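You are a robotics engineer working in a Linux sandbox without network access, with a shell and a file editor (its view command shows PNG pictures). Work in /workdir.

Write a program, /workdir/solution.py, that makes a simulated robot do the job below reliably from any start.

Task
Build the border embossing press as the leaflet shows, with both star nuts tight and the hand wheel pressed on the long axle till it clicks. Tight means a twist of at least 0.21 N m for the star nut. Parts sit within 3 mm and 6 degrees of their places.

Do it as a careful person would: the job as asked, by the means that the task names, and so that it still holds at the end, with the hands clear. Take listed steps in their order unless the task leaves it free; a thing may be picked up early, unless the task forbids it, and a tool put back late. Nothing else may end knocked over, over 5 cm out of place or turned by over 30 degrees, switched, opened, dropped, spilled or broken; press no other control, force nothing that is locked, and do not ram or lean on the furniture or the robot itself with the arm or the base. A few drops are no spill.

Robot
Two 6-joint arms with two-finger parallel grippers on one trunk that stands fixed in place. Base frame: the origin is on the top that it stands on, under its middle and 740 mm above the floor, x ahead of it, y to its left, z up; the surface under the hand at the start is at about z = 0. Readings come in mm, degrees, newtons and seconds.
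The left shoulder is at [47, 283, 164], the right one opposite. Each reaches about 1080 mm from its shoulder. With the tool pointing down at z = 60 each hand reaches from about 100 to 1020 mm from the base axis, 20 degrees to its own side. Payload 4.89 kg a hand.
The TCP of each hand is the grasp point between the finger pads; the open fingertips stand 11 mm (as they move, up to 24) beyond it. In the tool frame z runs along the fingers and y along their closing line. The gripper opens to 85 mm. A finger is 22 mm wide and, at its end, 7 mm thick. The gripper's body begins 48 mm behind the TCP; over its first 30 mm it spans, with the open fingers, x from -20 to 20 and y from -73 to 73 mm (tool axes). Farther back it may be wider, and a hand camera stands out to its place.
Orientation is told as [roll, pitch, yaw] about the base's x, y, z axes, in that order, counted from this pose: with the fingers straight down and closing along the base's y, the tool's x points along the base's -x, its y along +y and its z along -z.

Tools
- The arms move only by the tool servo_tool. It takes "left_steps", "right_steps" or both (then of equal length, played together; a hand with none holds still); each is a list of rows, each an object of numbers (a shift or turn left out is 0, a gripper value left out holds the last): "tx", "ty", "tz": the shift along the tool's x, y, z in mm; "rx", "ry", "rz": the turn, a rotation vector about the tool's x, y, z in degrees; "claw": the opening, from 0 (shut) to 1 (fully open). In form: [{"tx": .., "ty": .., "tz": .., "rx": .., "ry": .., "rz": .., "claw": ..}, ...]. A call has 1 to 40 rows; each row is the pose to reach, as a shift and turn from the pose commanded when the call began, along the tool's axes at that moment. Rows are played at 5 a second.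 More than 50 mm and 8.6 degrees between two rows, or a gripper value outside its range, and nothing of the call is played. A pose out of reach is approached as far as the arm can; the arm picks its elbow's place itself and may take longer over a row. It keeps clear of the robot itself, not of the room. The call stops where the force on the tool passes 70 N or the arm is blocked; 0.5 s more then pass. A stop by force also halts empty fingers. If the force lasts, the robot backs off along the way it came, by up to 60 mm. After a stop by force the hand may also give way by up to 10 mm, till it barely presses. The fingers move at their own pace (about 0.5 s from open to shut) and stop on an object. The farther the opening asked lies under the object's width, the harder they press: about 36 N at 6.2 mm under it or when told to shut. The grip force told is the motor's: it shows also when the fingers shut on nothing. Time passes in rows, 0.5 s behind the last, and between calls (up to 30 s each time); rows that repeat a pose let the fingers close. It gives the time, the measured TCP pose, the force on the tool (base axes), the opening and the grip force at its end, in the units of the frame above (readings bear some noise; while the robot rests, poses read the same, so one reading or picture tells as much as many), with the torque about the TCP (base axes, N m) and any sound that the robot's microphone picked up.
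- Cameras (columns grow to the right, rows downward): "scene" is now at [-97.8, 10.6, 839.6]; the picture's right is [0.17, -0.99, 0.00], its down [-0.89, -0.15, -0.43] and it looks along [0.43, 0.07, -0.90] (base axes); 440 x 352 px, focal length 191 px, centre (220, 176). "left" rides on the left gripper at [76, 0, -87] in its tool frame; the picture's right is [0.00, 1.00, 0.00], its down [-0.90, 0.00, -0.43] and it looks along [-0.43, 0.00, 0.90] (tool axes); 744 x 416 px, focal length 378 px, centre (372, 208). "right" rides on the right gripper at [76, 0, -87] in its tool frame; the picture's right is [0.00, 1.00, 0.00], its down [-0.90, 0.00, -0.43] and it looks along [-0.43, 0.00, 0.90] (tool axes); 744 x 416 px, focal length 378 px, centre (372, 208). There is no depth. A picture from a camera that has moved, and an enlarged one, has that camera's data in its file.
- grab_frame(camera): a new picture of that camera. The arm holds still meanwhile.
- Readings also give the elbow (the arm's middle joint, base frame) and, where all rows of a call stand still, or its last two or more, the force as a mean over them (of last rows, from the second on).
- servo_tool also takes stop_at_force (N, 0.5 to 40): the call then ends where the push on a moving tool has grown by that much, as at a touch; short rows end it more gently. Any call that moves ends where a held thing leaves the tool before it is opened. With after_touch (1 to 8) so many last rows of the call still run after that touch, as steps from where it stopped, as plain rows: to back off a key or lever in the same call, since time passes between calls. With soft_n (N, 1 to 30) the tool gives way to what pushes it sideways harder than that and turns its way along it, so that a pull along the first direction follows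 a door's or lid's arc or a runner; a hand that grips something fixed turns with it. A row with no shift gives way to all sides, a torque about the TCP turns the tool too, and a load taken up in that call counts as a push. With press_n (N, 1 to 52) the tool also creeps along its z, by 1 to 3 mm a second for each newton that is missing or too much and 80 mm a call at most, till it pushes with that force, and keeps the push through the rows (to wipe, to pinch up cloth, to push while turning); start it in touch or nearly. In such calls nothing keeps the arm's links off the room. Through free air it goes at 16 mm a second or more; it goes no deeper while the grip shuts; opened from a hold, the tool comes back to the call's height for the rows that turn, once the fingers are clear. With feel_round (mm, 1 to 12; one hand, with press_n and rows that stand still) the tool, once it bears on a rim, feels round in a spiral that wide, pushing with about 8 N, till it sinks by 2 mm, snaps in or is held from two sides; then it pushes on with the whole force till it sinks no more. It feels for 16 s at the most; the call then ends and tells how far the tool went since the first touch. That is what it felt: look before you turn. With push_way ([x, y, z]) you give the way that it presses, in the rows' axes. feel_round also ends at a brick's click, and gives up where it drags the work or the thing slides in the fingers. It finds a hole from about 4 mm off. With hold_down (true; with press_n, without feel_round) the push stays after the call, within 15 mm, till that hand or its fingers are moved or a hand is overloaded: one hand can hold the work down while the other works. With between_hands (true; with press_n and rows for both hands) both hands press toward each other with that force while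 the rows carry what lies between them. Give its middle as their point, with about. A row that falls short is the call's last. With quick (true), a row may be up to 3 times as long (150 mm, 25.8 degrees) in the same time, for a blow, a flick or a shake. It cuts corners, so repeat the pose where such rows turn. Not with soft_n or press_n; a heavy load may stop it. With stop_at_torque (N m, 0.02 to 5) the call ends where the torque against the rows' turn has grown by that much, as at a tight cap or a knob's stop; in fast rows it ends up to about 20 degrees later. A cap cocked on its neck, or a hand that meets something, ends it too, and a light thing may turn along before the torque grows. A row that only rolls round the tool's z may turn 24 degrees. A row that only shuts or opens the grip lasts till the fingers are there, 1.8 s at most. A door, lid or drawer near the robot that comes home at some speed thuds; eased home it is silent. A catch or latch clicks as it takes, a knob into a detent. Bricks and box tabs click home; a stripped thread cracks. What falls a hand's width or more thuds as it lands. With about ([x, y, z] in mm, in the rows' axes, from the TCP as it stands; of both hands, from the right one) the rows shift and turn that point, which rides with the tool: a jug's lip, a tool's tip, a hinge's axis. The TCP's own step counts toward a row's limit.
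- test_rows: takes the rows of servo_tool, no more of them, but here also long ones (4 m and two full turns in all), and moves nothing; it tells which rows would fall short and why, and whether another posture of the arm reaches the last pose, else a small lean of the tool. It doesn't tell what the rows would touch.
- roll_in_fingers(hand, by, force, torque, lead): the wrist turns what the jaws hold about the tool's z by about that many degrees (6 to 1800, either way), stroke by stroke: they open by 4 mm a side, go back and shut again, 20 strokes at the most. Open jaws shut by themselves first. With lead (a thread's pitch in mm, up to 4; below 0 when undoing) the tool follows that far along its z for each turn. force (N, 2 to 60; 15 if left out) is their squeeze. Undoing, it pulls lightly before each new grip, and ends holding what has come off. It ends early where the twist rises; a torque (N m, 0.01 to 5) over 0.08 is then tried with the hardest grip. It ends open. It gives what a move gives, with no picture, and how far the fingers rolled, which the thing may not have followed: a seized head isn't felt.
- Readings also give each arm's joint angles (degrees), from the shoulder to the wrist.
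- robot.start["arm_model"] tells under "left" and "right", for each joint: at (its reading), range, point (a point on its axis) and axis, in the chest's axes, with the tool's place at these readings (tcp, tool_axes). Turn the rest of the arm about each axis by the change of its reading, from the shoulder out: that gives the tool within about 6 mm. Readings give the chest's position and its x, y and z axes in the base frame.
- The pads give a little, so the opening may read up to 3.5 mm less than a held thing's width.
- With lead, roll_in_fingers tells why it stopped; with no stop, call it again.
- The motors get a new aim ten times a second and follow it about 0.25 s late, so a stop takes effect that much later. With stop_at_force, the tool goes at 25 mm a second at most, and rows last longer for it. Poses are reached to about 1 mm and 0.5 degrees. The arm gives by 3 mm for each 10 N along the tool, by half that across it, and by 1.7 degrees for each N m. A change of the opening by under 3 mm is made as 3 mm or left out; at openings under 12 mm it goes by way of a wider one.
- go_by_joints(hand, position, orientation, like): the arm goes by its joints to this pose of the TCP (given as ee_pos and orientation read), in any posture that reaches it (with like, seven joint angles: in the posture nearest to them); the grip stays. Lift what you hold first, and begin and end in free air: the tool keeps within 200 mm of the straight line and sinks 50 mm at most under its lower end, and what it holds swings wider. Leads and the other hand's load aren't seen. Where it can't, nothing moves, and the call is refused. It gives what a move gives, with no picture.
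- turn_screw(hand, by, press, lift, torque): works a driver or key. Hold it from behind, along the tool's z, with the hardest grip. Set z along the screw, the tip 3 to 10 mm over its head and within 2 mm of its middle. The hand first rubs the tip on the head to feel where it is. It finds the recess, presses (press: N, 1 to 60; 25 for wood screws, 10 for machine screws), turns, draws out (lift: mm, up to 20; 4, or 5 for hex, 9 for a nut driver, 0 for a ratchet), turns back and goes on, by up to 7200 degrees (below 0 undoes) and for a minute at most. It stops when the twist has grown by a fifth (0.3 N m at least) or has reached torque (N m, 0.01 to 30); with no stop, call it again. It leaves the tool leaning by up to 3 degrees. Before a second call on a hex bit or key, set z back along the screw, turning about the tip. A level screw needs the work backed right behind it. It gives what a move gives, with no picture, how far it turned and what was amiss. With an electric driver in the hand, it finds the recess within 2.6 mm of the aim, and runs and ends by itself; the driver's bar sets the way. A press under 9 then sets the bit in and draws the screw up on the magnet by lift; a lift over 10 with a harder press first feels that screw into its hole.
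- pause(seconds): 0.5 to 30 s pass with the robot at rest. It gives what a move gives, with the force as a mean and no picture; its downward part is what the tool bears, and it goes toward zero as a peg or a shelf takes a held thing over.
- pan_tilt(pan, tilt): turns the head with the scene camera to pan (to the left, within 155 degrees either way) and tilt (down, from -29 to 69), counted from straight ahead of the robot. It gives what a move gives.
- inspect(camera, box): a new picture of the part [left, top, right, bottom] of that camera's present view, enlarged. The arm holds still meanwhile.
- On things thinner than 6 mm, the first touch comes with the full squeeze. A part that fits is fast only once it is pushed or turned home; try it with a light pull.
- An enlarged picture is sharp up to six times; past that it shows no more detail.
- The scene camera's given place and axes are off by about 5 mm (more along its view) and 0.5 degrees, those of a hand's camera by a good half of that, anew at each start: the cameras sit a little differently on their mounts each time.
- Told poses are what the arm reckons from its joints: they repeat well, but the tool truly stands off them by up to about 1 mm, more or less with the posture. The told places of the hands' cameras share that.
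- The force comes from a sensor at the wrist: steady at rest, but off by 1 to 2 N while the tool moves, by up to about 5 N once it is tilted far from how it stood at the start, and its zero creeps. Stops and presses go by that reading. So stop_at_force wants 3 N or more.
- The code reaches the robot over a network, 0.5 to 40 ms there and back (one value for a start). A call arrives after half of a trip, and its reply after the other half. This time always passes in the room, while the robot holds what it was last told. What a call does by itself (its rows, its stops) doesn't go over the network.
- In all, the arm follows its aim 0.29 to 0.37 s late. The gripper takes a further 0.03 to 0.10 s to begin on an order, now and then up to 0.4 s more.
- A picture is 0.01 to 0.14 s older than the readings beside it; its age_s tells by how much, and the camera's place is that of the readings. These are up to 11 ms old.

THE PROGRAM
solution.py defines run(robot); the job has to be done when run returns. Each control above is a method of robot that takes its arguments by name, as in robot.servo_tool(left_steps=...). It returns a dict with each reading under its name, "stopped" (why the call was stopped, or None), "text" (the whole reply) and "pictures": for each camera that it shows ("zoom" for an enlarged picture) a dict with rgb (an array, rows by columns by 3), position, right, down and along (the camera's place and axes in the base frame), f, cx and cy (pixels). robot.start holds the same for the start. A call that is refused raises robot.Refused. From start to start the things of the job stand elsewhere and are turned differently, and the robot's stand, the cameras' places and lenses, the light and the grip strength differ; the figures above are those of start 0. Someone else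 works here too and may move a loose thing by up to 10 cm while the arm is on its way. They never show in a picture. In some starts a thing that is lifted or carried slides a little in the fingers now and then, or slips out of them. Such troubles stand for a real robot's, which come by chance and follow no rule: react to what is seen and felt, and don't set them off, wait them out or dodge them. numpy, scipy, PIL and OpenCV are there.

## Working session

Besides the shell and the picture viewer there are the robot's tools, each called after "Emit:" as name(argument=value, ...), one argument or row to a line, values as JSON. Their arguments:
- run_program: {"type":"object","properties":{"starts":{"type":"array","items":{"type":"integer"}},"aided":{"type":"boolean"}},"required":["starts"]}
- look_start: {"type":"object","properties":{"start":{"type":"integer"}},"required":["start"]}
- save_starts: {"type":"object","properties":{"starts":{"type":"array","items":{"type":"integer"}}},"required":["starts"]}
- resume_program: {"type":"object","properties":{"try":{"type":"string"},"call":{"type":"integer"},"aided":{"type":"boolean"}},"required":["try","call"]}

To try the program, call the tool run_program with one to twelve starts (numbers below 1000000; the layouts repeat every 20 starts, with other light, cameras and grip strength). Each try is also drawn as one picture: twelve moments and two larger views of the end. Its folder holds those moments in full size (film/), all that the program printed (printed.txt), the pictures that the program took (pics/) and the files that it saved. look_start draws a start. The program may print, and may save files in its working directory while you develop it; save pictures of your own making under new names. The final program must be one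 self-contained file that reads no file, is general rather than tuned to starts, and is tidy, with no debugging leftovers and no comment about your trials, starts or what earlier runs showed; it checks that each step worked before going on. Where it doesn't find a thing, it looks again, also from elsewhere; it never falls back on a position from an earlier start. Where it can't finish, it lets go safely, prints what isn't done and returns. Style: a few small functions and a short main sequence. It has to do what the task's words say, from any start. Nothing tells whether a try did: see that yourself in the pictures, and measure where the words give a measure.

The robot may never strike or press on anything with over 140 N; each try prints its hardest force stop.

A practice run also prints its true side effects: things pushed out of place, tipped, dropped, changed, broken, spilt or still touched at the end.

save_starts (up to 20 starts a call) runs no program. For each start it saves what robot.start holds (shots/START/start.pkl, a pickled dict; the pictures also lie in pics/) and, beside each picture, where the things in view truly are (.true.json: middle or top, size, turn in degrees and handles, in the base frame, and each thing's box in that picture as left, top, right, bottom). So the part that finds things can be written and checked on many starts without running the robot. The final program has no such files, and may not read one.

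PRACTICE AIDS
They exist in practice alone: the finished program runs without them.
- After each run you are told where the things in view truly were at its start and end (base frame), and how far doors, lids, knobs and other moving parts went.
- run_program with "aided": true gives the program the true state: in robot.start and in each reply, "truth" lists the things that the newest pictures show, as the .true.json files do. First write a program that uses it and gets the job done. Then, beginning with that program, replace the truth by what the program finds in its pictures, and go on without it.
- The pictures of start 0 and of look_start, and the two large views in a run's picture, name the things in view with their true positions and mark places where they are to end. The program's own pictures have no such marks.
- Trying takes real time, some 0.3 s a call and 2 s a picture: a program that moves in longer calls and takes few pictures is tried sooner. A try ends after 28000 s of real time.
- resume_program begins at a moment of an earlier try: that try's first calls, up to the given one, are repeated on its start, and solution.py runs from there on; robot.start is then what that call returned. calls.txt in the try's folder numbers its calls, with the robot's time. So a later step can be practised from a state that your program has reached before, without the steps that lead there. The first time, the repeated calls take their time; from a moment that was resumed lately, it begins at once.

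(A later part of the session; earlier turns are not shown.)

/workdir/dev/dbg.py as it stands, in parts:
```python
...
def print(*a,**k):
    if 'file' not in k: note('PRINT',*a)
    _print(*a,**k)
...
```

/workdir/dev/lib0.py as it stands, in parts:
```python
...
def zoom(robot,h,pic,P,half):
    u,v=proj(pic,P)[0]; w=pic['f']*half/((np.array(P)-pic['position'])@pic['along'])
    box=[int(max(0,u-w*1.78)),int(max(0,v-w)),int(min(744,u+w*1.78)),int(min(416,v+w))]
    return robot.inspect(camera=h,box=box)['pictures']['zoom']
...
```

Emit:
run_program(
  starts=[42,45,28,29,30,31,32,34,36,37,38,33],
)

```text
start 42: the program ran to its end; ended at 1300 s after 632 calls; force stops 0; side effects: none; picture: runs/025_start42/film.png
truly, at the start (base frame, mm): brass block middle [522.0, 346.0, 11.0], turned 28.0 degrees; brass block middle [448.0, -277.0, 17.0], turned 7.0 degrees; white block middle [193.0, 227.0, 24.0], turned -49.0 degrees; white block middle [198.0, -68.0, 24.0], turned 49.0 degrees; black block middle [265.0, 261.0, 22.0], turned -17.0 degrees; black block middle [195.0, -169.0, 22.0], turned 53.0 degrees; rubber roller middle [440.0, 256.0, 24.0], turned 180.0 degrees; pattern roller middle [370.0, 265.0, 24.0], turned -180.0 degrees; top plate middle [440.0, -175.0, 21.0], turned -90.0 degrees; feed tray middle [356.0, -336.0, 34.0], turned -70.0 degrees; feed tray middle [331.0, 420.0, 34.0], turned 10.0 degrees; hand wheel middle [251.0, -294.0, 32.0], turned -141.0 degrees; star nut middle [425.0, -66.0, 17.0], turned 100.0 degrees; star nut middle [343.0, -198.0, 17.0], turned 89.0 degrees; press leaflet middle [621.0, 71.0, 133.0], turned -91.0 degrees; press frame middle [355.0, 50.0, 70.0], turned -90.0 degrees
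truly, at the end (base frame, mm): brass block middle [355.0, -3.0, 47.0], turned -89.0 degrees; white block middle [355.0, 104.0, 70.0], turned -90.0 degrees; white block middle [355.0, -3.0, 70.0], turned 91.0 degrees; black block middle [355.0, 104.0, 98.0], turned -90.0 degrees; black block middle [355.0, -3.0, 98.0], turned 91.0 degrees; rubber roller middle [356.0, 42.0, 55.0], turned -179.0 degrees; pattern roller middle [355.0, 50.0, 85.0], turned -180.0 degrees; top plate middle [355.0, 51.0, 116.0], turned -90.0 degrees; feed tray middle [305.0, 51.0, 52.0], turned -90.0 degrees; feed tray middle [404.0, 51.0, 52.0], turned -90.0 degrees; hand wheel middle [356.0, -27.0, 55.0], turned 1.0 degrees; star nut middle [375.0, 104.0, 128.0], turned 112.0 degrees; star nut middle [335.0, -3.0, 128.0], turned 97.0 degrees; napkin middle [381.0, 611.0, 27.0], its own corners [[279.0, 717.0, 45.0], [317.0, 580.0, 0.0], [472.0, 515.0, 8.0], [531.0, 596.0, 15.0]], 23% lying open; gold ribbon reel middle [646.0, -554.0, 30.0], turned 90.0 degrees; pink ribbon reel middle [650.0, -550.0, 10.0], turned 90.0 degrees
The press is built.

start 45: the program ran to its end; ended at 1428 s after 675 calls; force stops 0; side effects: none; picture: runs/025_start45/film.png
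truly, at the start (base frame, mm): brass block middle [524.0, 389.0, 17.0], turned 110.0 degrees; brass block middle [358.0, -200.0, 17.0], turned -9.0 degrees; white block middle [216.0, 148.0, 20.0], turned 80.0 degrees; white block middle [232.0, -137.0, 24.0], turned 127.0 degrees; black block middle [298.0, 350.0, 22.0], turned 39.0 degrees; black block middle [206.0, -373.0, 11.0], turned -4.0 degrees; rubber roller middle [490.0, 206.0, 24.0], turned 180.0 degrees; pattern roller middle [420.0, 215.0, 24.0], turned -180.0 degrees; top plate middle [490.0, -225.0, 21.0], turned -90.0 degrees; feed tray middle [546.0, -360.0, 34.0], turned -179.0 degrees; feed tray middle [388.0, 333.0, 34.0], turned -23.0 degrees; hand wheel middle [301.0, -344.0, 32.0], turned -141.0 degrees; star nut middle [529.0, -62.0, 17.0], turned 28.0 degrees; press leaflet middle [665.0, -40.0, 133.0], turned -90.0 degrees; press frame middle [405.0, 0.0, 70.0], turned -90.0 degrees; blue project board middle [385.0, 0.0, 9.0], turned -90.0 degrees
truly, at the end (base frame, mm): brass block middle [405.0, -53.0, 47.0], turned -90.0 degrees; brass block middle [405.0, 54.0, 47.0], turned -90.0 degrees; white block middle [404.0, -53.0, 70.0], turned 90.0 degrees; black block middle [404.0, 54.0, 98.0], turned -90.0 degrees; black block middle [405.0, -53.0, 98.0], turned -90.0 degrees; rubber roller middle [404.0, -7.0, 55.0], turned 0.0 degrees; pattern roller middle [405.0, 0.0, 85.0], turned 180.0 degrees; top plate middle [405.0, 0.0, 116.0], turned -90.0 degrees; feed tray middle [355.0, 1.0, 52.0], turned -90.0 degrees; feed tray middle [454.0, 0.0, 52.0], turned -90.0 degrees; hand wheel middle [405.0, -76.0, 55.0], turned 0.0 degrees; star nut middle [385.0, -53.0, 128.0], turned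 173.0 degrees; napkin middle [431.0, 561.0, 27.0], its own corners [[329.0, 667.0, 45.0], [367.0, 530.0, 0.0], [522.0, 465.0, 8.0], [581.0, 546.0, 15.0]], 23% lying open; gold ribbon reel middle [696.0, -604.0, 30.0], turned 90.0 degrees
Hitch: the brass block has slipped out of the fingers.
Hitch: the top plate has slipped out of the fingers.
The press is built.

start 28: the program ran to its end; ended at 1251 s after 601 calls; force stops 0; side effects: none; picture: runs/025_start28/film.png
truly, at the start (base frame, mm): brass block middle [350.0, 268.0, 17.0], turned 79.0 degrees; brass block middle [541.0, -207.0, 17.0], turned -51.0 degrees; white block middle [257.0, 346.0, 24.0], turned -118.0 degrees; white block middle [177.0, 274.0, 15.0], turned -6.0 degrees; black block middle [316.0, 452.0, 22.0], turned 29.0 degrees; black block middle [233.0, -94.0, 22.0], turned 23.0 degrees; rubber roller middle [490.0, 356.0, 24.0], turned 180.0 degrees; pattern roller middle [420.0, 365.0, 24.0], turned -180.0 degrees; top plate middle [490.0, -75.0, 21.0], turned -90.0 degrees; feed tray middle [427.0, -237.0, 34.0], turned -54.0 degrees; feed tray middle [379.0, 479.0, 34.0], turned -1.0 degrees; hand wheel middle [301.0, -194.0, 32.0], turned -141.0 degrees; star nut middle [527.0, 120.0, 17.0], turned -60.0 degrees; star nut middle [368.0, -161.0, 17.0], turned 43.0 degrees; press frame middle [405.0, 150.0, 70.0], turned -90.0 degrees; press leaflet middle [671.0, 159.0, 133.0], turned -89.0 degrees
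truly, at the end (base frame, mm): brass block middle [405.0, 204.0, 47.0], turned 90.0 degrees; brass block middle [405.0, 97.0, 47.0], turned -89.0 degrees; white block middle [404.0, 204.0, 70.0], turned -90.0 degrees; white block middle [405.0, 97.0, 70.0], turned -90.0 degrees; black block middle [404.0, 204.0, 98.0], turned -90.0 degrees; black block middle [406.0, 97.0, 98.0], turned 90.0 degrees; rubber roller middle [405.0, 143.0, 55.0], turned -180.0 degrees; pattern roller middle [404.0, 151.0, 85.0], turned 0.0 degrees; top plate middle [405.0, 151.0, 116.0], turned -90.0 degrees; feed tray middle [355.0, 150.0, 52.0], turned -90.0 degrees; feed tray middle [455.0, 150.0, 52.0], turned -90.0 degrees; hand wheel middle [406.0, 74.0, 55.0], turned -180.0 degrees; star nut middle [424.0, 204.0, 128.0], turned -54.0 degrees; star nut middle [385.0, 97.0, 128.0], turned 48.0 degrees; napkin middle [431.0, 711.0, 27.0], its own corners [[329.0, 817.0, 45.0], [367.0, 680.0, 0.0], [522.0, 615.0, 8.0], [581.0, 696.0, 15.0]], 23% lying open; gold ribbon reel middle [696.0, -454.0, 30.0], turned 90.0 degrees
The press is built.

start 29: the program ran to its end; ended at 1314 s after 630 calls; force stops 0; side effects: none; picture: runs/025_start29/film.png
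truly, at the start (base frame, mm): brass block middle [538.0, 384.0, 17.0], turned -57.0 degrees; brass block middle [340.0, -85.0, 17.0], turned -87.0 degrees; white block middle [232.0, 165.0, 24.0], turned -102.0 degrees; white block middle [181.0, -66.0, 15.0], turned -90.0 degrees; black block middle [320.0, 296.0, 22.0], turned 6.0 degrees; black block middle [230.0, -182.0, 22.0], turned -49.0 degrees; rubber roller middle [490.0, 256.0, 24.0], turned 180.0 degrees; pattern roller middle [420.0, 265.0, 24.0], turned -180.0 degrees; top plate middle [490.0, -175.0, 21.0], turned -90.0 degrees; feed tray middle [523.0, -379.0, 21.0], turned 40.0 degrees; feed tray middle [424.0, 457.0, 30.0], turned 52.0 degrees; hand wheel middle [301.0, -294.0, 32.0], turned -141.0 degrees; star nut middle [392.0, -80.0, 17.0], turned -4.0 degrees; star nut middle [384.0, -230.0, 17.0], turned -166.0 degrees; press leaflet middle [669.0, 68.0, 133.0], turned -91.0 degrees; press frame middle [405.0, 50.0, 70.0], turned -90.0 degrees
truly, at the end (base frame, mm): brass block middle [405.0, -3.0, 47.0], turned -90.0 degrees; brass block middle [405.0, 104.0, 47.0], turned -90.0 degrees; white block middle [405.0, -3.0, 70.0], turned -90.0 degrees; black block middle [405.0, -3.0, 98.0], turned -91.0 degrees; rubber roller middle [405.0, 42.0, 55.0], turned 0.0 degrees; pattern roller middle [405.0, 50.0, 85.0], turned 0.0 degrees; top plate middle [405.0, 50.0, 116.0], turned -90.0 degrees; feed tray middle [355.0, 50.0, 52.0], turned 91.0 degrees; feed tray middle [455.0, 50.0, 52.0], turned 90.0 degrees; hand wheel middle [405.0, -27.0, 55.0], turned 180.0 degrees; star nut middle [425.0, 103.0, 128.0], turned -25.0 degrees; star nut middle [385.0, -3.0, 128.0], turned -161.0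 degrees; napkin middle [431.0, 611.0, 27.0], its own corners [[329.0, 717.0, 45.0], [367.0, 580.0, 0.0], [522.0, 515.0, 8.0], [581.0, 596.0, 15.0]], 23% lying open; gold ribbon reel middle [696.0, -554.0, 30.0], turned 90.0 degrees; pink ribbon reel middle [700.0, -550.0, 10.0], turned 90.0 degrees
Hitch: the fingers missed the white block.
Hitch: the white block was not where it had been.
The press is built.

start 30: the program ran to its end; ended at 1406 s after 659 calls; force stops 0; side effects: none; picture: runs/025_start30/film.png
truly, at the start (base frame, mm): brass block middle [299.0, 355.0, 17.0], turned -126.0 degrees; brass block middle [488.0, -222.0, 17.0], turned 11.0 degrees; white block middle [233.0, -9.0, 24.0], turned 119.0 degrees; black block middle [181.0, -73.0, 22.0], turned 6.0 degrees; rubber roller middle [440.0, 356.0, 24.0], turned 180.0 degrees; pattern roller middle [370.0, 365.0, 24.0], turned -180.0 degrees; top plate middle [440.0, -75.0, 21.0], turned -90.0 degrees; feed tray middle [292.0, -128.0, 34.0], turned -163.0 degrees; feed tray middle [413.0, 538.0, 34.0], turned -75.0 degrees; hand wheel middle [251.0, -194.0, 32.0], turned -141.0 degrees; star nut middle [477.0, 109.0, 17.0], turned -65.0 degrees; star nut middle [377.0, -200.0, 17.0], turned 60.0 degrees; press leaflet middle [621.0, 204.0, 133.0], turned -88.0 degrees; press frame middle [355.0, 150.0, 70.0], turned -90.0 degrees; blue project board middle [335.0, 150.0, 9.0], turned -90.0 degrees
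truly, at the end (base frame, mm): brass block middle [355.0, 204.0, 47.0], turned 90.0 degrees; brass block middle [355.0, 98.0, 47.0], turned 91.0 degrees; white block middle [355.0, 204.0, 70.0], turned -90.0 degrees; white block middle [355.0, 97.0, 70.0], turned 91.0 degrees; black block middle [355.0, 98.0, 98.0], turned 90.0 degrees; rubber roller middle [355.0, 143.0, 55.0], turned 1.0 degrees; pattern roller middle [355.0, 151.0, 85.0], turned -179.0 degrees; top plate middle [354.0, 151.0, 116.0], turned -90.0 degrees; feed tray middle [404.0, 151.0, 52.0], turned -90.0 degrees; feed tray middle [305.0, 150.0, 52.0], turned -90.0 degrees; hand wheel middle [356.0, 74.0, 55.0], turned 1.0 degrees; star nut middle [335.0, 98.0, 128.0], turned 71.0 degrees; napkin middle [381.0, 711.0, 27.0], its own corners [[279.0, 817.0, 45.0], [317.0, 680.0, 0.0], [472.0, 615.0, 8.0], [531.0, 696.0, 15.0]], 23% lying open; gold ribbon reel middle [646.0, -454.0, 30.0], turned 90.0 degrees; pink ribbon reel middle [650.0, -450.0, 10.0], turned 90.0 degrees; press leaflet middle [621.0, 204.0, 133.0], turned -88.0 degrees
The press is built.

start 31: the program ran to its end; ended at 1306 s after 637 calls; force stops 0; side effects: none; picture: runs/025_start31/film.png
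truly, at the start (base frame, mm): white block middle [336.0, 248.0, 24.0], turned 25.0 degrees; white block middle [268.0, -41.0, 24.0], turned 50.0 degrees; black block middle [279.0, 328.0, 22.0], turned 81.0 degrees; black block middle [176.0, -315.0, 13.0], turned -69.0 degrees; rubber roller middle [490.0, 306.0, 24.0], turned 180.0 degrees; pattern roller middle [420.0, 315.0, 24.0], turned -180.0 degrees; top plate middle [490.0, -125.0, 21.0], turned -90.0 degrees; feed tray middle [537.0, -270.0, 34.0], turned -95.0 degrees; hand wheel middle [301.0, -244.0, 32.0], turned -141.0 degrees; press leaflet middle [677.0, 139.0, 133.0], turned -90.0 degrees; press frame middle [405.0, 100.0, 70.0], turned -90.0 degrees; blue project board middle [385.0, 100.0, 9.0], turned -90.0 degrees
truly, at the end (base frame, mm): brass block middle [405.0, 47.0, 47.0], turned 90.0 degrees; white block middle [405.0, 154.0, 70.0], turned 90.0 degrees; white block middle [405.0, 47.0, 70.0], turned 90.0 degrees; black block middle [405.0, 154.0, 98.0], turned 89.0 degrees; black block middle [405.0, 48.0, 98.0], turned 90.0 degrees; rubber roller middle [405.0, 93.0, 55.0], turned 0.0 degrees; pattern roller middle [405.0, 100.0, 85.0], turned 1.0 degrees; top plate middle [404.0, 101.0, 116.0], turned -90.0 degrees; feed tray middle [355.0, 100.0, 52.0], turned -90.0 degrees; hand wheel middle [405.0, 24.0, 55.0], turned 0.0 degrees; star nut middle [385.0, 47.0, 128.0], turned -111.0 degrees; napkin middle [431.0, 661.0, 27.0], its own corners [[329.0, 768.0, 44.0], [367.0, 629.0, 0.0], [522.0, 565.0, 8.0], [581.0, 646.0, 15.0]], 23% lying open; gold ribbon reel middle [696.0, -504.0, 30.0], turned 90.0 degrees; pink ribbon reel middle [700.0, -500.0, 10.0], turned 90.0 degrees
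The press is built.

start 32: the program ran to its end; ended at 1274 s after 602 calls; force stops 0; side effects: none; picture: runs/025_start32/film.png
truly, at the start (base frame, mm): brass block middle [340.0, 185.0, 17.0], turned -93.0 degrees; brass block middle [554.0, -285.0, 16.0], turned 136.0 degrees; white block middle [332.0, 393.0, 24.0], turned 117.0 degrees; white block middle [248.0, -122.0, 24.0], turned -67.0 degrees; black block middle [263.0, 280.0, 22.0], turned 39.0 degrees; black block middle [285.0, -204.0, 22.0], turned 151.0 degrees; rubber roller middle [490.0, 256.0, 24.0], turned 180.0 degrees; pattern roller middle [420.0, 265.0, 24.0], turned -180.0 degrees; top plate middle [490.0, -175.0, 21.0], turned -90.0 degrees; feed tray middle [460.0, -338.0, 34.0], turned -74.0 degrees; feed tray middle [412.0, 429.0, 34.0], turned -90.0 degrees; hand wheel middle [301.0, -294.0, 32.0], turned -141.0 degrees; star nut middle [373.0, -153.0, 17.0], turned -135.0 degrees; star nut middle [363.0, -327.0, 17.0], turned -105.0 degrees; press leaflet middle [678.0, 13.0, 133.0], turned -90.0 degrees; press frame middle [405.0, 50.0, 70.0], turned -90.0 degrees
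truly, at the end (base frame, mm): brass block middle [405.0, 104.0, 47.0], turned -90.0 degrees; brass block middle [405.0, -3.0, 47.0], turned -90.0 degrees; white block middle [404.0, -3.0, 70.0], turned 90.0 degrees; black block middle [405.0, 104.0, 98.0], turned 89.0 degrees; black block middle [405.0, -3.0, 98.0], turned 90.0 degrees; rubber roller middle [405.0, 43.0, 55.0], turned 0.0 degrees; pattern roller middle [404.0, 50.0, 85.0], turned 0.0 degrees; top plate middle [405.0, 51.0, 116.0], turned -90.0 degrees; feed tray middle [355.0, 51.0, 52.0], turned -90.0 degrees; feed tray middle [455.0, 51.0, 52.0], turned -90.0 degrees; hand wheel middle [405.0, -26.0, 55.0], turned 1.0 degrees; star nut middle [425.0, 103.0, 128.0], turned -136.0 degrees; star nut middle [385.0, -3.0, 128.0], turned -85.0 degrees; napkin middle [431.0, 611.0, 27.0], its own corners [[329.0, 717.0, 45.0], [367.0, 580.0, 0.0], [522.0, 515.0, 8.0], [581.0, 596.0, 15.0]], 23% lying open; gold ribbon reel middle [696.0, -554.0, 30.0], turned 90.0 degrees; pink ribbon reel middle [700.0, -550.0, 10.0], turned 90.0 degrees
The press is built.

start 34: the program ran to its end; ended at 1331 s after 646 calls; force stops 0; side effects: none; picture: runs/025_start34/film.png
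truly, at the start (base frame, mm): brass block middle [563.0, -153.0, 13.0], turned -128.0 degrees; white block middle [201.0, 259.0, 15.0], turned 155.0 degrees; white block middle [255.0, -47.0, 24.0], turned -134.0 degrees; black block middle [316.0, 405.0, 22.0], turned 112.0 degrees; black block middle [219.0, -345.0, 13.0], turned 105.0 degrees; rubber roller middle [490.0, 306.0, 24.0], turned 180.0 degrees; pattern roller middle [420.0, 315.0, 24.0], turned -180.0 degrees; top plate middle [490.0, -125.0, 21.0], turned -90.0 degrees; feed tray middle [449.0, -287.0, 34.0], turned -17.0 degrees; feed tray middle [535.0, 545.0, 24.0], turned -94.0 degrees; hand wheel middle [301.0, -244.0, 32.0], turned -141.0 degrees; press leaflet middle [683.0, 96.0, 133.0], turned -90.0 degrees; press frame middle [405.0, 100.0, 70.0], turned -90.0 degrees; teal ribbon reel middle [720.0, -400.0, 10.0], turned 90.0 degrees; blue project board middle [385.0, 100.0, 9.0], turned -90.0 degrees; gold ribbon reel middle [696.0, -504.0, 30.0], turned 90.0 degrees
truly, at the end (base frame, mm): brass block middle [405.0, 47.0, 47.0], turned 90.0 degrees; white block middle [405.0, 154.0, 70.0], turned -90.0 degrees; white block middle [405.0, 47.0, 70.0], turned -90.0 degrees; black block middle [405.0, 154.0, 98.0], turned 90.0 degrees; black block middle [405.0, 47.0, 98.0], turned -90.0 degrees; rubber roller middle [405.0, 93.0, 55.0], turned 0.0 degrees; pattern roller middle [404.0, 100.0, 85.0], turned -180.0 degrees; top plate middle [405.0, 100.0, 116.0], turned -90.0 degrees; feed tray middle [355.0, 100.0, 52.0], turned 90.0 degrees; hand wheel middle [405.0, 24.0, 55.0], turned 177.0 degrees; star nut middle [385.0, 47.0, 128.0], turned -131.0 degrees; napkin middle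 [431.0, 661.0, 27.0], its own corners [[329.0, 767.0, 44.0], [367.0, 628.0, 0.0], [523.0, 564.0, 6.0], [581.0, 646.0, 15.0]], 23% lying open; gold ribbon reel middle [696.0, -504.0, 30.0], turned 90.0 degrees; pink ribbon reel middle [700.0, -500.0, 10.0], turned 90.0 degrees
Hitch: the black block has moved.
Hitch: the black block was not where it had been.
The press is built.

start 36: the program ran to its end; ended at 1348 s after 670 calls; force stops 0; side effects: none; picture: runs/025_start36/film.png
truly, at the start (base frame, mm): brass block middle [501.0, 369.0, 17.0], turned 26.0 degrees; brass block middle [352.0, -192.0, 17.0], turned -2.0 degrees; white block middle [208.0, 207.0, 20.0], turned -121.0 degrees; white block middle [281.0, -124.0, 24.0], turned -23.0 degrees; black block middle [294.0, 339.0, 22.0], turned -172.0 degrees; black block middle [289.0, -201.0, 22.0], turned 37.0 degrees; rubber roller middle [490.0, 256.0, 24.0], turned 180.0 degrees; pattern roller middle [420.0, 265.0, 24.0], turned -180.0 degrees; top plate middle [490.0, -175.0, 21.0], turned -90.0 degrees; feed tray middle [525.0, -328.0, 34.0], turned -44.0 degrees; feed tray middle [545.0, 481.0, 21.0], turned -47.0 degrees; hand wheel middle [301.0, -294.0, 32.0], turned -141.0 degrees; star nut middle [390.0, -61.0, 17.0], turned 47.0 degrees; star nut middle [396.0, -320.0, 17.0], turned 79.0 degrees; press leaflet middle [675.0, 18.0, 133.0], turned -89.0 degrees; press frame middle [405.0, 50.0, 70.0], turned -90.0 degrees
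truly, at the end (base frame, mm): brass block middle [404.0, 104.0, 47.0], turned 90.0 degrees; brass block middle [405.0, -2.0, 47.0], turned -90.0 degrees; white block middle [404.0, 104.0, 70.0], turned -90.0 degrees; white block middle [405.0, -2.0, 70.0], turned -89.0 degrees; black block middle [405.0, 104.0, 98.0], turned 90.0 degrees; black block middle [405.0, -2.0, 98.0], turned 90.0 degrees; rubber roller middle [405.0, 43.0, 55.0], turned 0.0 degrees; pattern roller middle [405.0, 51.0, 85.0], turned -180.0 degrees; top plate middle [405.0, 51.0, 116.0], turned -90.0 degrees; feed tray middle [455.0, 51.0, 52.0], turned -90.0 degrees; feed tray middle [354.0, 50.0, 52.0], turned -90.0 degrees; hand wheel middle [405.0, -26.0, 55.0], turned 0.0 degrees; star nut middle [425.0, 104.0, 128.0], turned -70.0 degrees; star nut middle [385.0, -2.0, 128.0], turned 124.0 degrees; napkin middle [430.0, 611.0, 27.0], its own corners [[330.0, 718.0, 44.0], [367.0, 580.0, 0.0], [519.0, 516.0, 8.0], [581.0, 597.0, 15.0]], 23% lying open; gold ribbon reel middle [696.0, -554.0, 30.0], turned 90.0 degrees
Hitch: the white block doesn't go into its place.
The press is built.

start 37: the program ran to its end; ended at 1481 s after 681 calls; force stops 0; side effects: none; picture: runs/025_start37/film.png
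truly, at the start (base frame, mm): brass block middle [483.0, -283.0, 17.0], turned 130.0 degrees; white block middle [288.0, 160.0, 24.0], turned -167.0 degrees; white block middle [197.0, -139.0, 11.0], turned 153.0 degrees; black block middle [241.0, 291.0, 22.0], turned 31.0 degrees; rubber roller middle [490.0, 256.0, 24.0], turned 180.0 degrees; pattern roller middle [420.0, 265.0, 24.0], turned -180.0 degrees; top plate middle [490.0, -175.0, 21.0], turned -90.0 degrees; feed tray middle [546.0, -306.0, 34.0], turned -4.0 degrees; feed tray middle [461.0, 485.0, 24.0], turned 93.0 degrees; hand wheel middle [301.0, -294.0, 32.0], turned -141.0 degrees; press leaflet middle [672.0, -13.0, 133.0], turned -93.0 degrees; press frame middle [405.0, 50.0, 70.0], turned -90.0 degrees; teal ribbon reel middle [720.0, -450.0, 10.0], turned 90.0 degrees; blue project board middle [385.0, 50.0, 9.0], turned -90.0 degrees; gold ribbon reel middle [696.0, -554.0, 30.0], turned 90.0 degrees; pink ribbon reel middle [700.0, -550.0, 10.0], turned 90.0 degrees
truly, at the end (base frame, mm): brass block middle [405.0, 104.0, 47.0], turned -90.0 degrees; brass block middle [405.0, -2.0, 47.0], turned -90.0 degrees; white block middle [405.0, 104.0, 70.0], turned -90.0 degrees; white block middle [405.0, -3.0, 70.0], turned 90.0 degrees; black block middle [405.0, 103.0, 98.0], turned 90.0 degrees; black block middle [405.0, -3.0, 98.0], turned 90.0 degrees; rubber roller middle [405.0, 42.0, 55.0], turned 0.0 degrees; pattern roller middle [405.0, 50.0, 85.0], turned 0.0 degrees; top plate middle [405.0, 50.0, 116.0], turned -90.0 degrees; feed tray middle [355.0, 51.0, 52.0], turned -90.0 degrees; hand wheel middle [405.0, -27.0, 55.0], turned 180.0 degrees; star nut middle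 [385.0, -3.0, 128.0], turned -161.0 degrees; napkin middle [431.0, 611.0, 27.0], its own corners [[329.0, 718.0, 44.0], [367.0, 580.0, 0.0], [522.0, 515.0, 8.0], [581.0, 596.0, 15.0]], 23% lying open; gold ribbon reel middle [696.0, -554.0, 30.0], turned 90.0 degrees; pink ribbon reel middle [700.0, -550.0, 10.0], turned 90.0 degrees
Hitch: the fingers missed the black block.
Hitch: the black block was not where it had been.
The press is built.

start 38: the program ran to its end; ended at 1386 s after 693 calls; force stops 0; side effects: none; picture: runs/025_start38/film.png
truly, at the start (base frame, mm): white block middle [285.0, 211.0, 24.0], turned -100.0 degrees; white block middle [330.0, -217.0, 24.0], turned 69.0 degrees; black block middle [313.0, 344.0, 22.0], turned 168.0 degrees; black block middle [236.0, -179.0, 22.0], turned 154.0 degrees; rubber roller middle [490.0, 256.0, 24.0], turned 180.0 degrees; pattern roller middle [420.0, 265.0, 24.0], turned -180.0 degrees; top plate middle [490.0, -175.0, 21.0], turned -90.0 degrees; feed tray middle [473.0, -333.0, 34.0], turned 178.0 degrees; feed tray middle [447.0, 492.0, 21.0], turned 26.0 degrees; hand wheel middle [301.0, -294.0, 32.0], turned -141.0 degrees; star nut middle [501.0, -53.0, 17.0], turned -177.0 degrees; press leaflet middle [680.0, -40.0, 133.0], turned -90.0 degrees; press frame middle [405.0, 50.0, 70.0], turned -90.0 degrees; blue project board middle [385.0, 50.0, 9.0], turned -90.0 degrees; teal ribbon reel middle [720.0, -450.0, 10.0], turned 90.0 degrees
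truly, at the end (base frame, mm): brass block middle [405.0, 104.0, 47.0], turned -90.0 degrees; brass block middle [405.0, -3.0, 47.0], turned -90.0 degrees; white block middle [405.0, 104.0, 70.0], turned -90.0 degrees; white block middle [405.0, -3.0, 70.0], turned 90.0 degrees; black block middle [405.0, 103.0, 98.0], turned 90.0 degrees; black block middle [405.0, -2.0, 98.0], turned 90.0 degrees; rubber roller middle [405.0, 42.0, 55.0], turned 0.0 degrees; pattern roller middle [405.0, 50.0, 85.0], turned 0.0 degrees; top plate middle [405.0, 50.0, 116.0], turned -90.0 degrees; feed tray middle [455.0, 50.0, 52.0], turned -90.0 degrees; feed tray middle [355.0, 50.0, 52.0], turned 90.0 degrees; hand wheel middle [405.0, -27.0, 55.0], turned 180.0 degrees; star nut middle [385.0, -3.0, 128.0], turned 23.0 degrees; napkin middle [434.0, 607.0, 24.0], its own corners [[361.0, 729.0, 20.0], [360.0, 576.0, 0.0], [528.0, 519.0, 0.0], [580.0, 601.0, 12.0]], 25% lying open; gold ribbon reel middle [696.0, -554.0, 30.0], turned 90.0 degrees; pink ribbon reel middle [700.0, -550.0, 10.0], turned 90.0 degrees
Hitch: the brass block has slipped out of the fingers.
Hitch: the feed tray has slipped out of the fingers.
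The press is built.

start 33: the program ran to its end; ended at 1393 s after 684 calls; force stops 0; side effects: none; picture: runs/025_start33/film.png
truly, at the start (base frame, mm): brass block middle [412.0, 223.0, 17.0], turned 80.0 degrees; brass block middle [404.0, -336.0, 17.0], turned 105.0 degrees; white block middle [288.0, 19.0, 24.0], turned -166.0 degrees; white block middle [232.0, -255.0, 24.0], turned -174.0 degrees; black block middle [250.0, 128.0, 22.0], turned 144.0 degrees; rubber roller middle [490.0, 106.0, 24.0], turned 180.0 degrees; pattern roller middle [420.0, 115.0, 24.0], turned -180.0 degrees; top plate middle [490.0, -325.0, 21.0], turned -90.0 degrees; feed tray middle [537.0, 247.0, 34.0], turned -166.0 degrees; star nut middle [546.0, -267.0, 17.0], turned 92.0 degrees; star nut middle [527.0, -462.0, 17.0], turned -112.0 degrees; press leaflet middle [678.0, -120.0, 133.0], turned -88.0 degrees; teal ribbon reel middle [720.0, -600.0, 10.0], turned 90.0 degrees; press frame middle [405.0, -100.0, 70.0], turned -90.0 degrees; gold ribbon reel middle [696.0, -704.0, 30.0], turned 90.0 degrees; pink ribbon reel middle [700.0, -700.0, 10.0], turned 90.0 degrees
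truly, at the end (base frame, mm): brass block middle [405.0, -46.0, 47.0], turned 90.0 degrees; brass block middle [404.0, -153.0, 47.0], turned 90.0 degrees; white block middle [405.0, -46.0, 70.0], turned 90.0 degrees; white block middle [405.0, -152.0, 70.0], turned -90.0 degrees; black block middle [405.0, -46.0, 98.0], turned 90.0 degrees; black block middle [404.0, -153.0, 98.0], turned -90.0 degrees; rubber roller middle [405.0, -108.0, 55.0], turned 180.0 degrees; pattern roller middle [405.0, -100.0, 85.0], turned -180.0 degrees; top plate middle [405.0, -100.0, 116.0], turned 90.0 degrees; feed tray middle [354.0, -100.0, 52.0], turned 90.0 degrees; feed tray middle [455.0, -100.0, 52.0], turned -90.0 degrees; hand wheel middle [405.0, -177.0, 55.0], turned 180.0 degrees; star nut middle [425.0, -47.0, 128.0], turned 125.0 degrees; star nut middle [385.0, -153.0, 128.0], turned -107.0 degrees; napkin middle [431.0, 461.0, 27.0], its own corners [[329.0, 567.0, 45.0], [367.0, 430.0, 0.0], [522.0, 366.0, 8.0], [581.0, 447.0, 15.0]], 23% lying open; patterned paper pad middle [665.0, 540.0, 5.0], turned -83.0 degrees
Hitch: the brass block has moved.
Hitch: the brass block was not where it had been.
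Hitch: the top plate has slipped out of the fingers.
The press is built.
```

```bash
cd /workdir; ls view | head -40; ls runs | head -40 | tr '\n' ' '; du -sh runs; df -h /workdir | tail -1
```

```text
a.png
b.png
c.png
002_start1 003_start0 004_start0 005_start0 006_start0 007_start1 007_start11 007_start14 007_start15 007_start16 007_start17 007_start2 007_start3 007_start5 007_start6 007_start7 007_start9 008_start0 009_start0 010_start0 011_start0 012_start0 013_start0 014_start0 015_start0 016_start0 017_start0 018_start0 019_start0 020_start0 021_start0 021_start1 021_start2 021_start7 022_start1 023_start15 023_start2 023_start21 023_start7 024_start22 2.2G	runs
/dev/vda        252G  3.6G   78G   5% /
```

View /workdir/runs/025_start38/film.png

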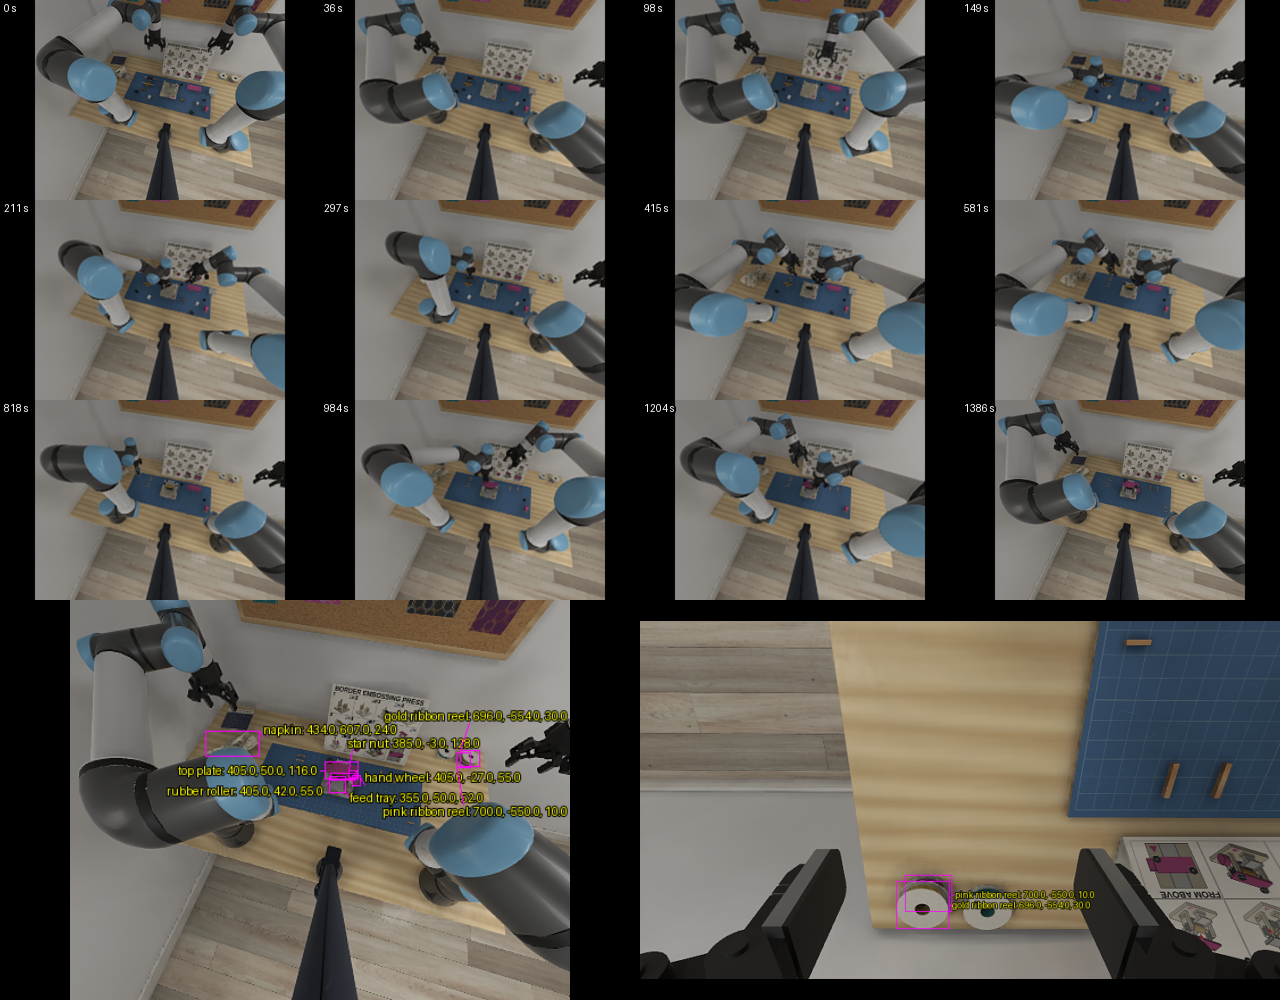

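```bash
cd /workdir && ls runs/002_start1/pics runs/003_start0/pics | grep png | tr '\n' ' '; ls; ls runs/001* 2>/dev/null
```

```text
000_left.png 000_right.png 000_scene.png 000_left.png 000_right.png 000_scene.png 003_left.png 004_zoom.png 005_zoom.png 006_zoom.png 007_zoom.png 008_zoom.png 009_zoom.png 010_zoom.png 011_zoom.png 012_zoom.png 013_zoom.png 014_zoom.png 015_zoom.png NOTES.md
__pycache__
dev
pics
runs
shots
solution.py
src
start0
tab.py
view
```

```bash
cd /workdir && python3 - <<'E'
import cv2,numpy as np,glob
fs=sorted(glob.glob('runs/003_start0/pics/*zoom.png'))
ims=[cv2.imread(f)[::-1,::-1] for f in fs]
print([i.shape for i in ims])
ims=[cv2.resize(i,(620,347)) for i in ims]
cv2.imwrite('view/a.png',np.vstack([np.hstack(ims[i:i+3]) for i in (0,3,6,9)]))
E
```

```text
[(416, 744, 3), (416, 744, 3), (416, 744, 3), (416, 744, 3), (416, 744, 3), (416, 744, 3), (416, 744, 3), (416, 744, 3), (416, 744, 3), (416, 744, 3), (416, 744, 3), (416, 744, 3)]
```

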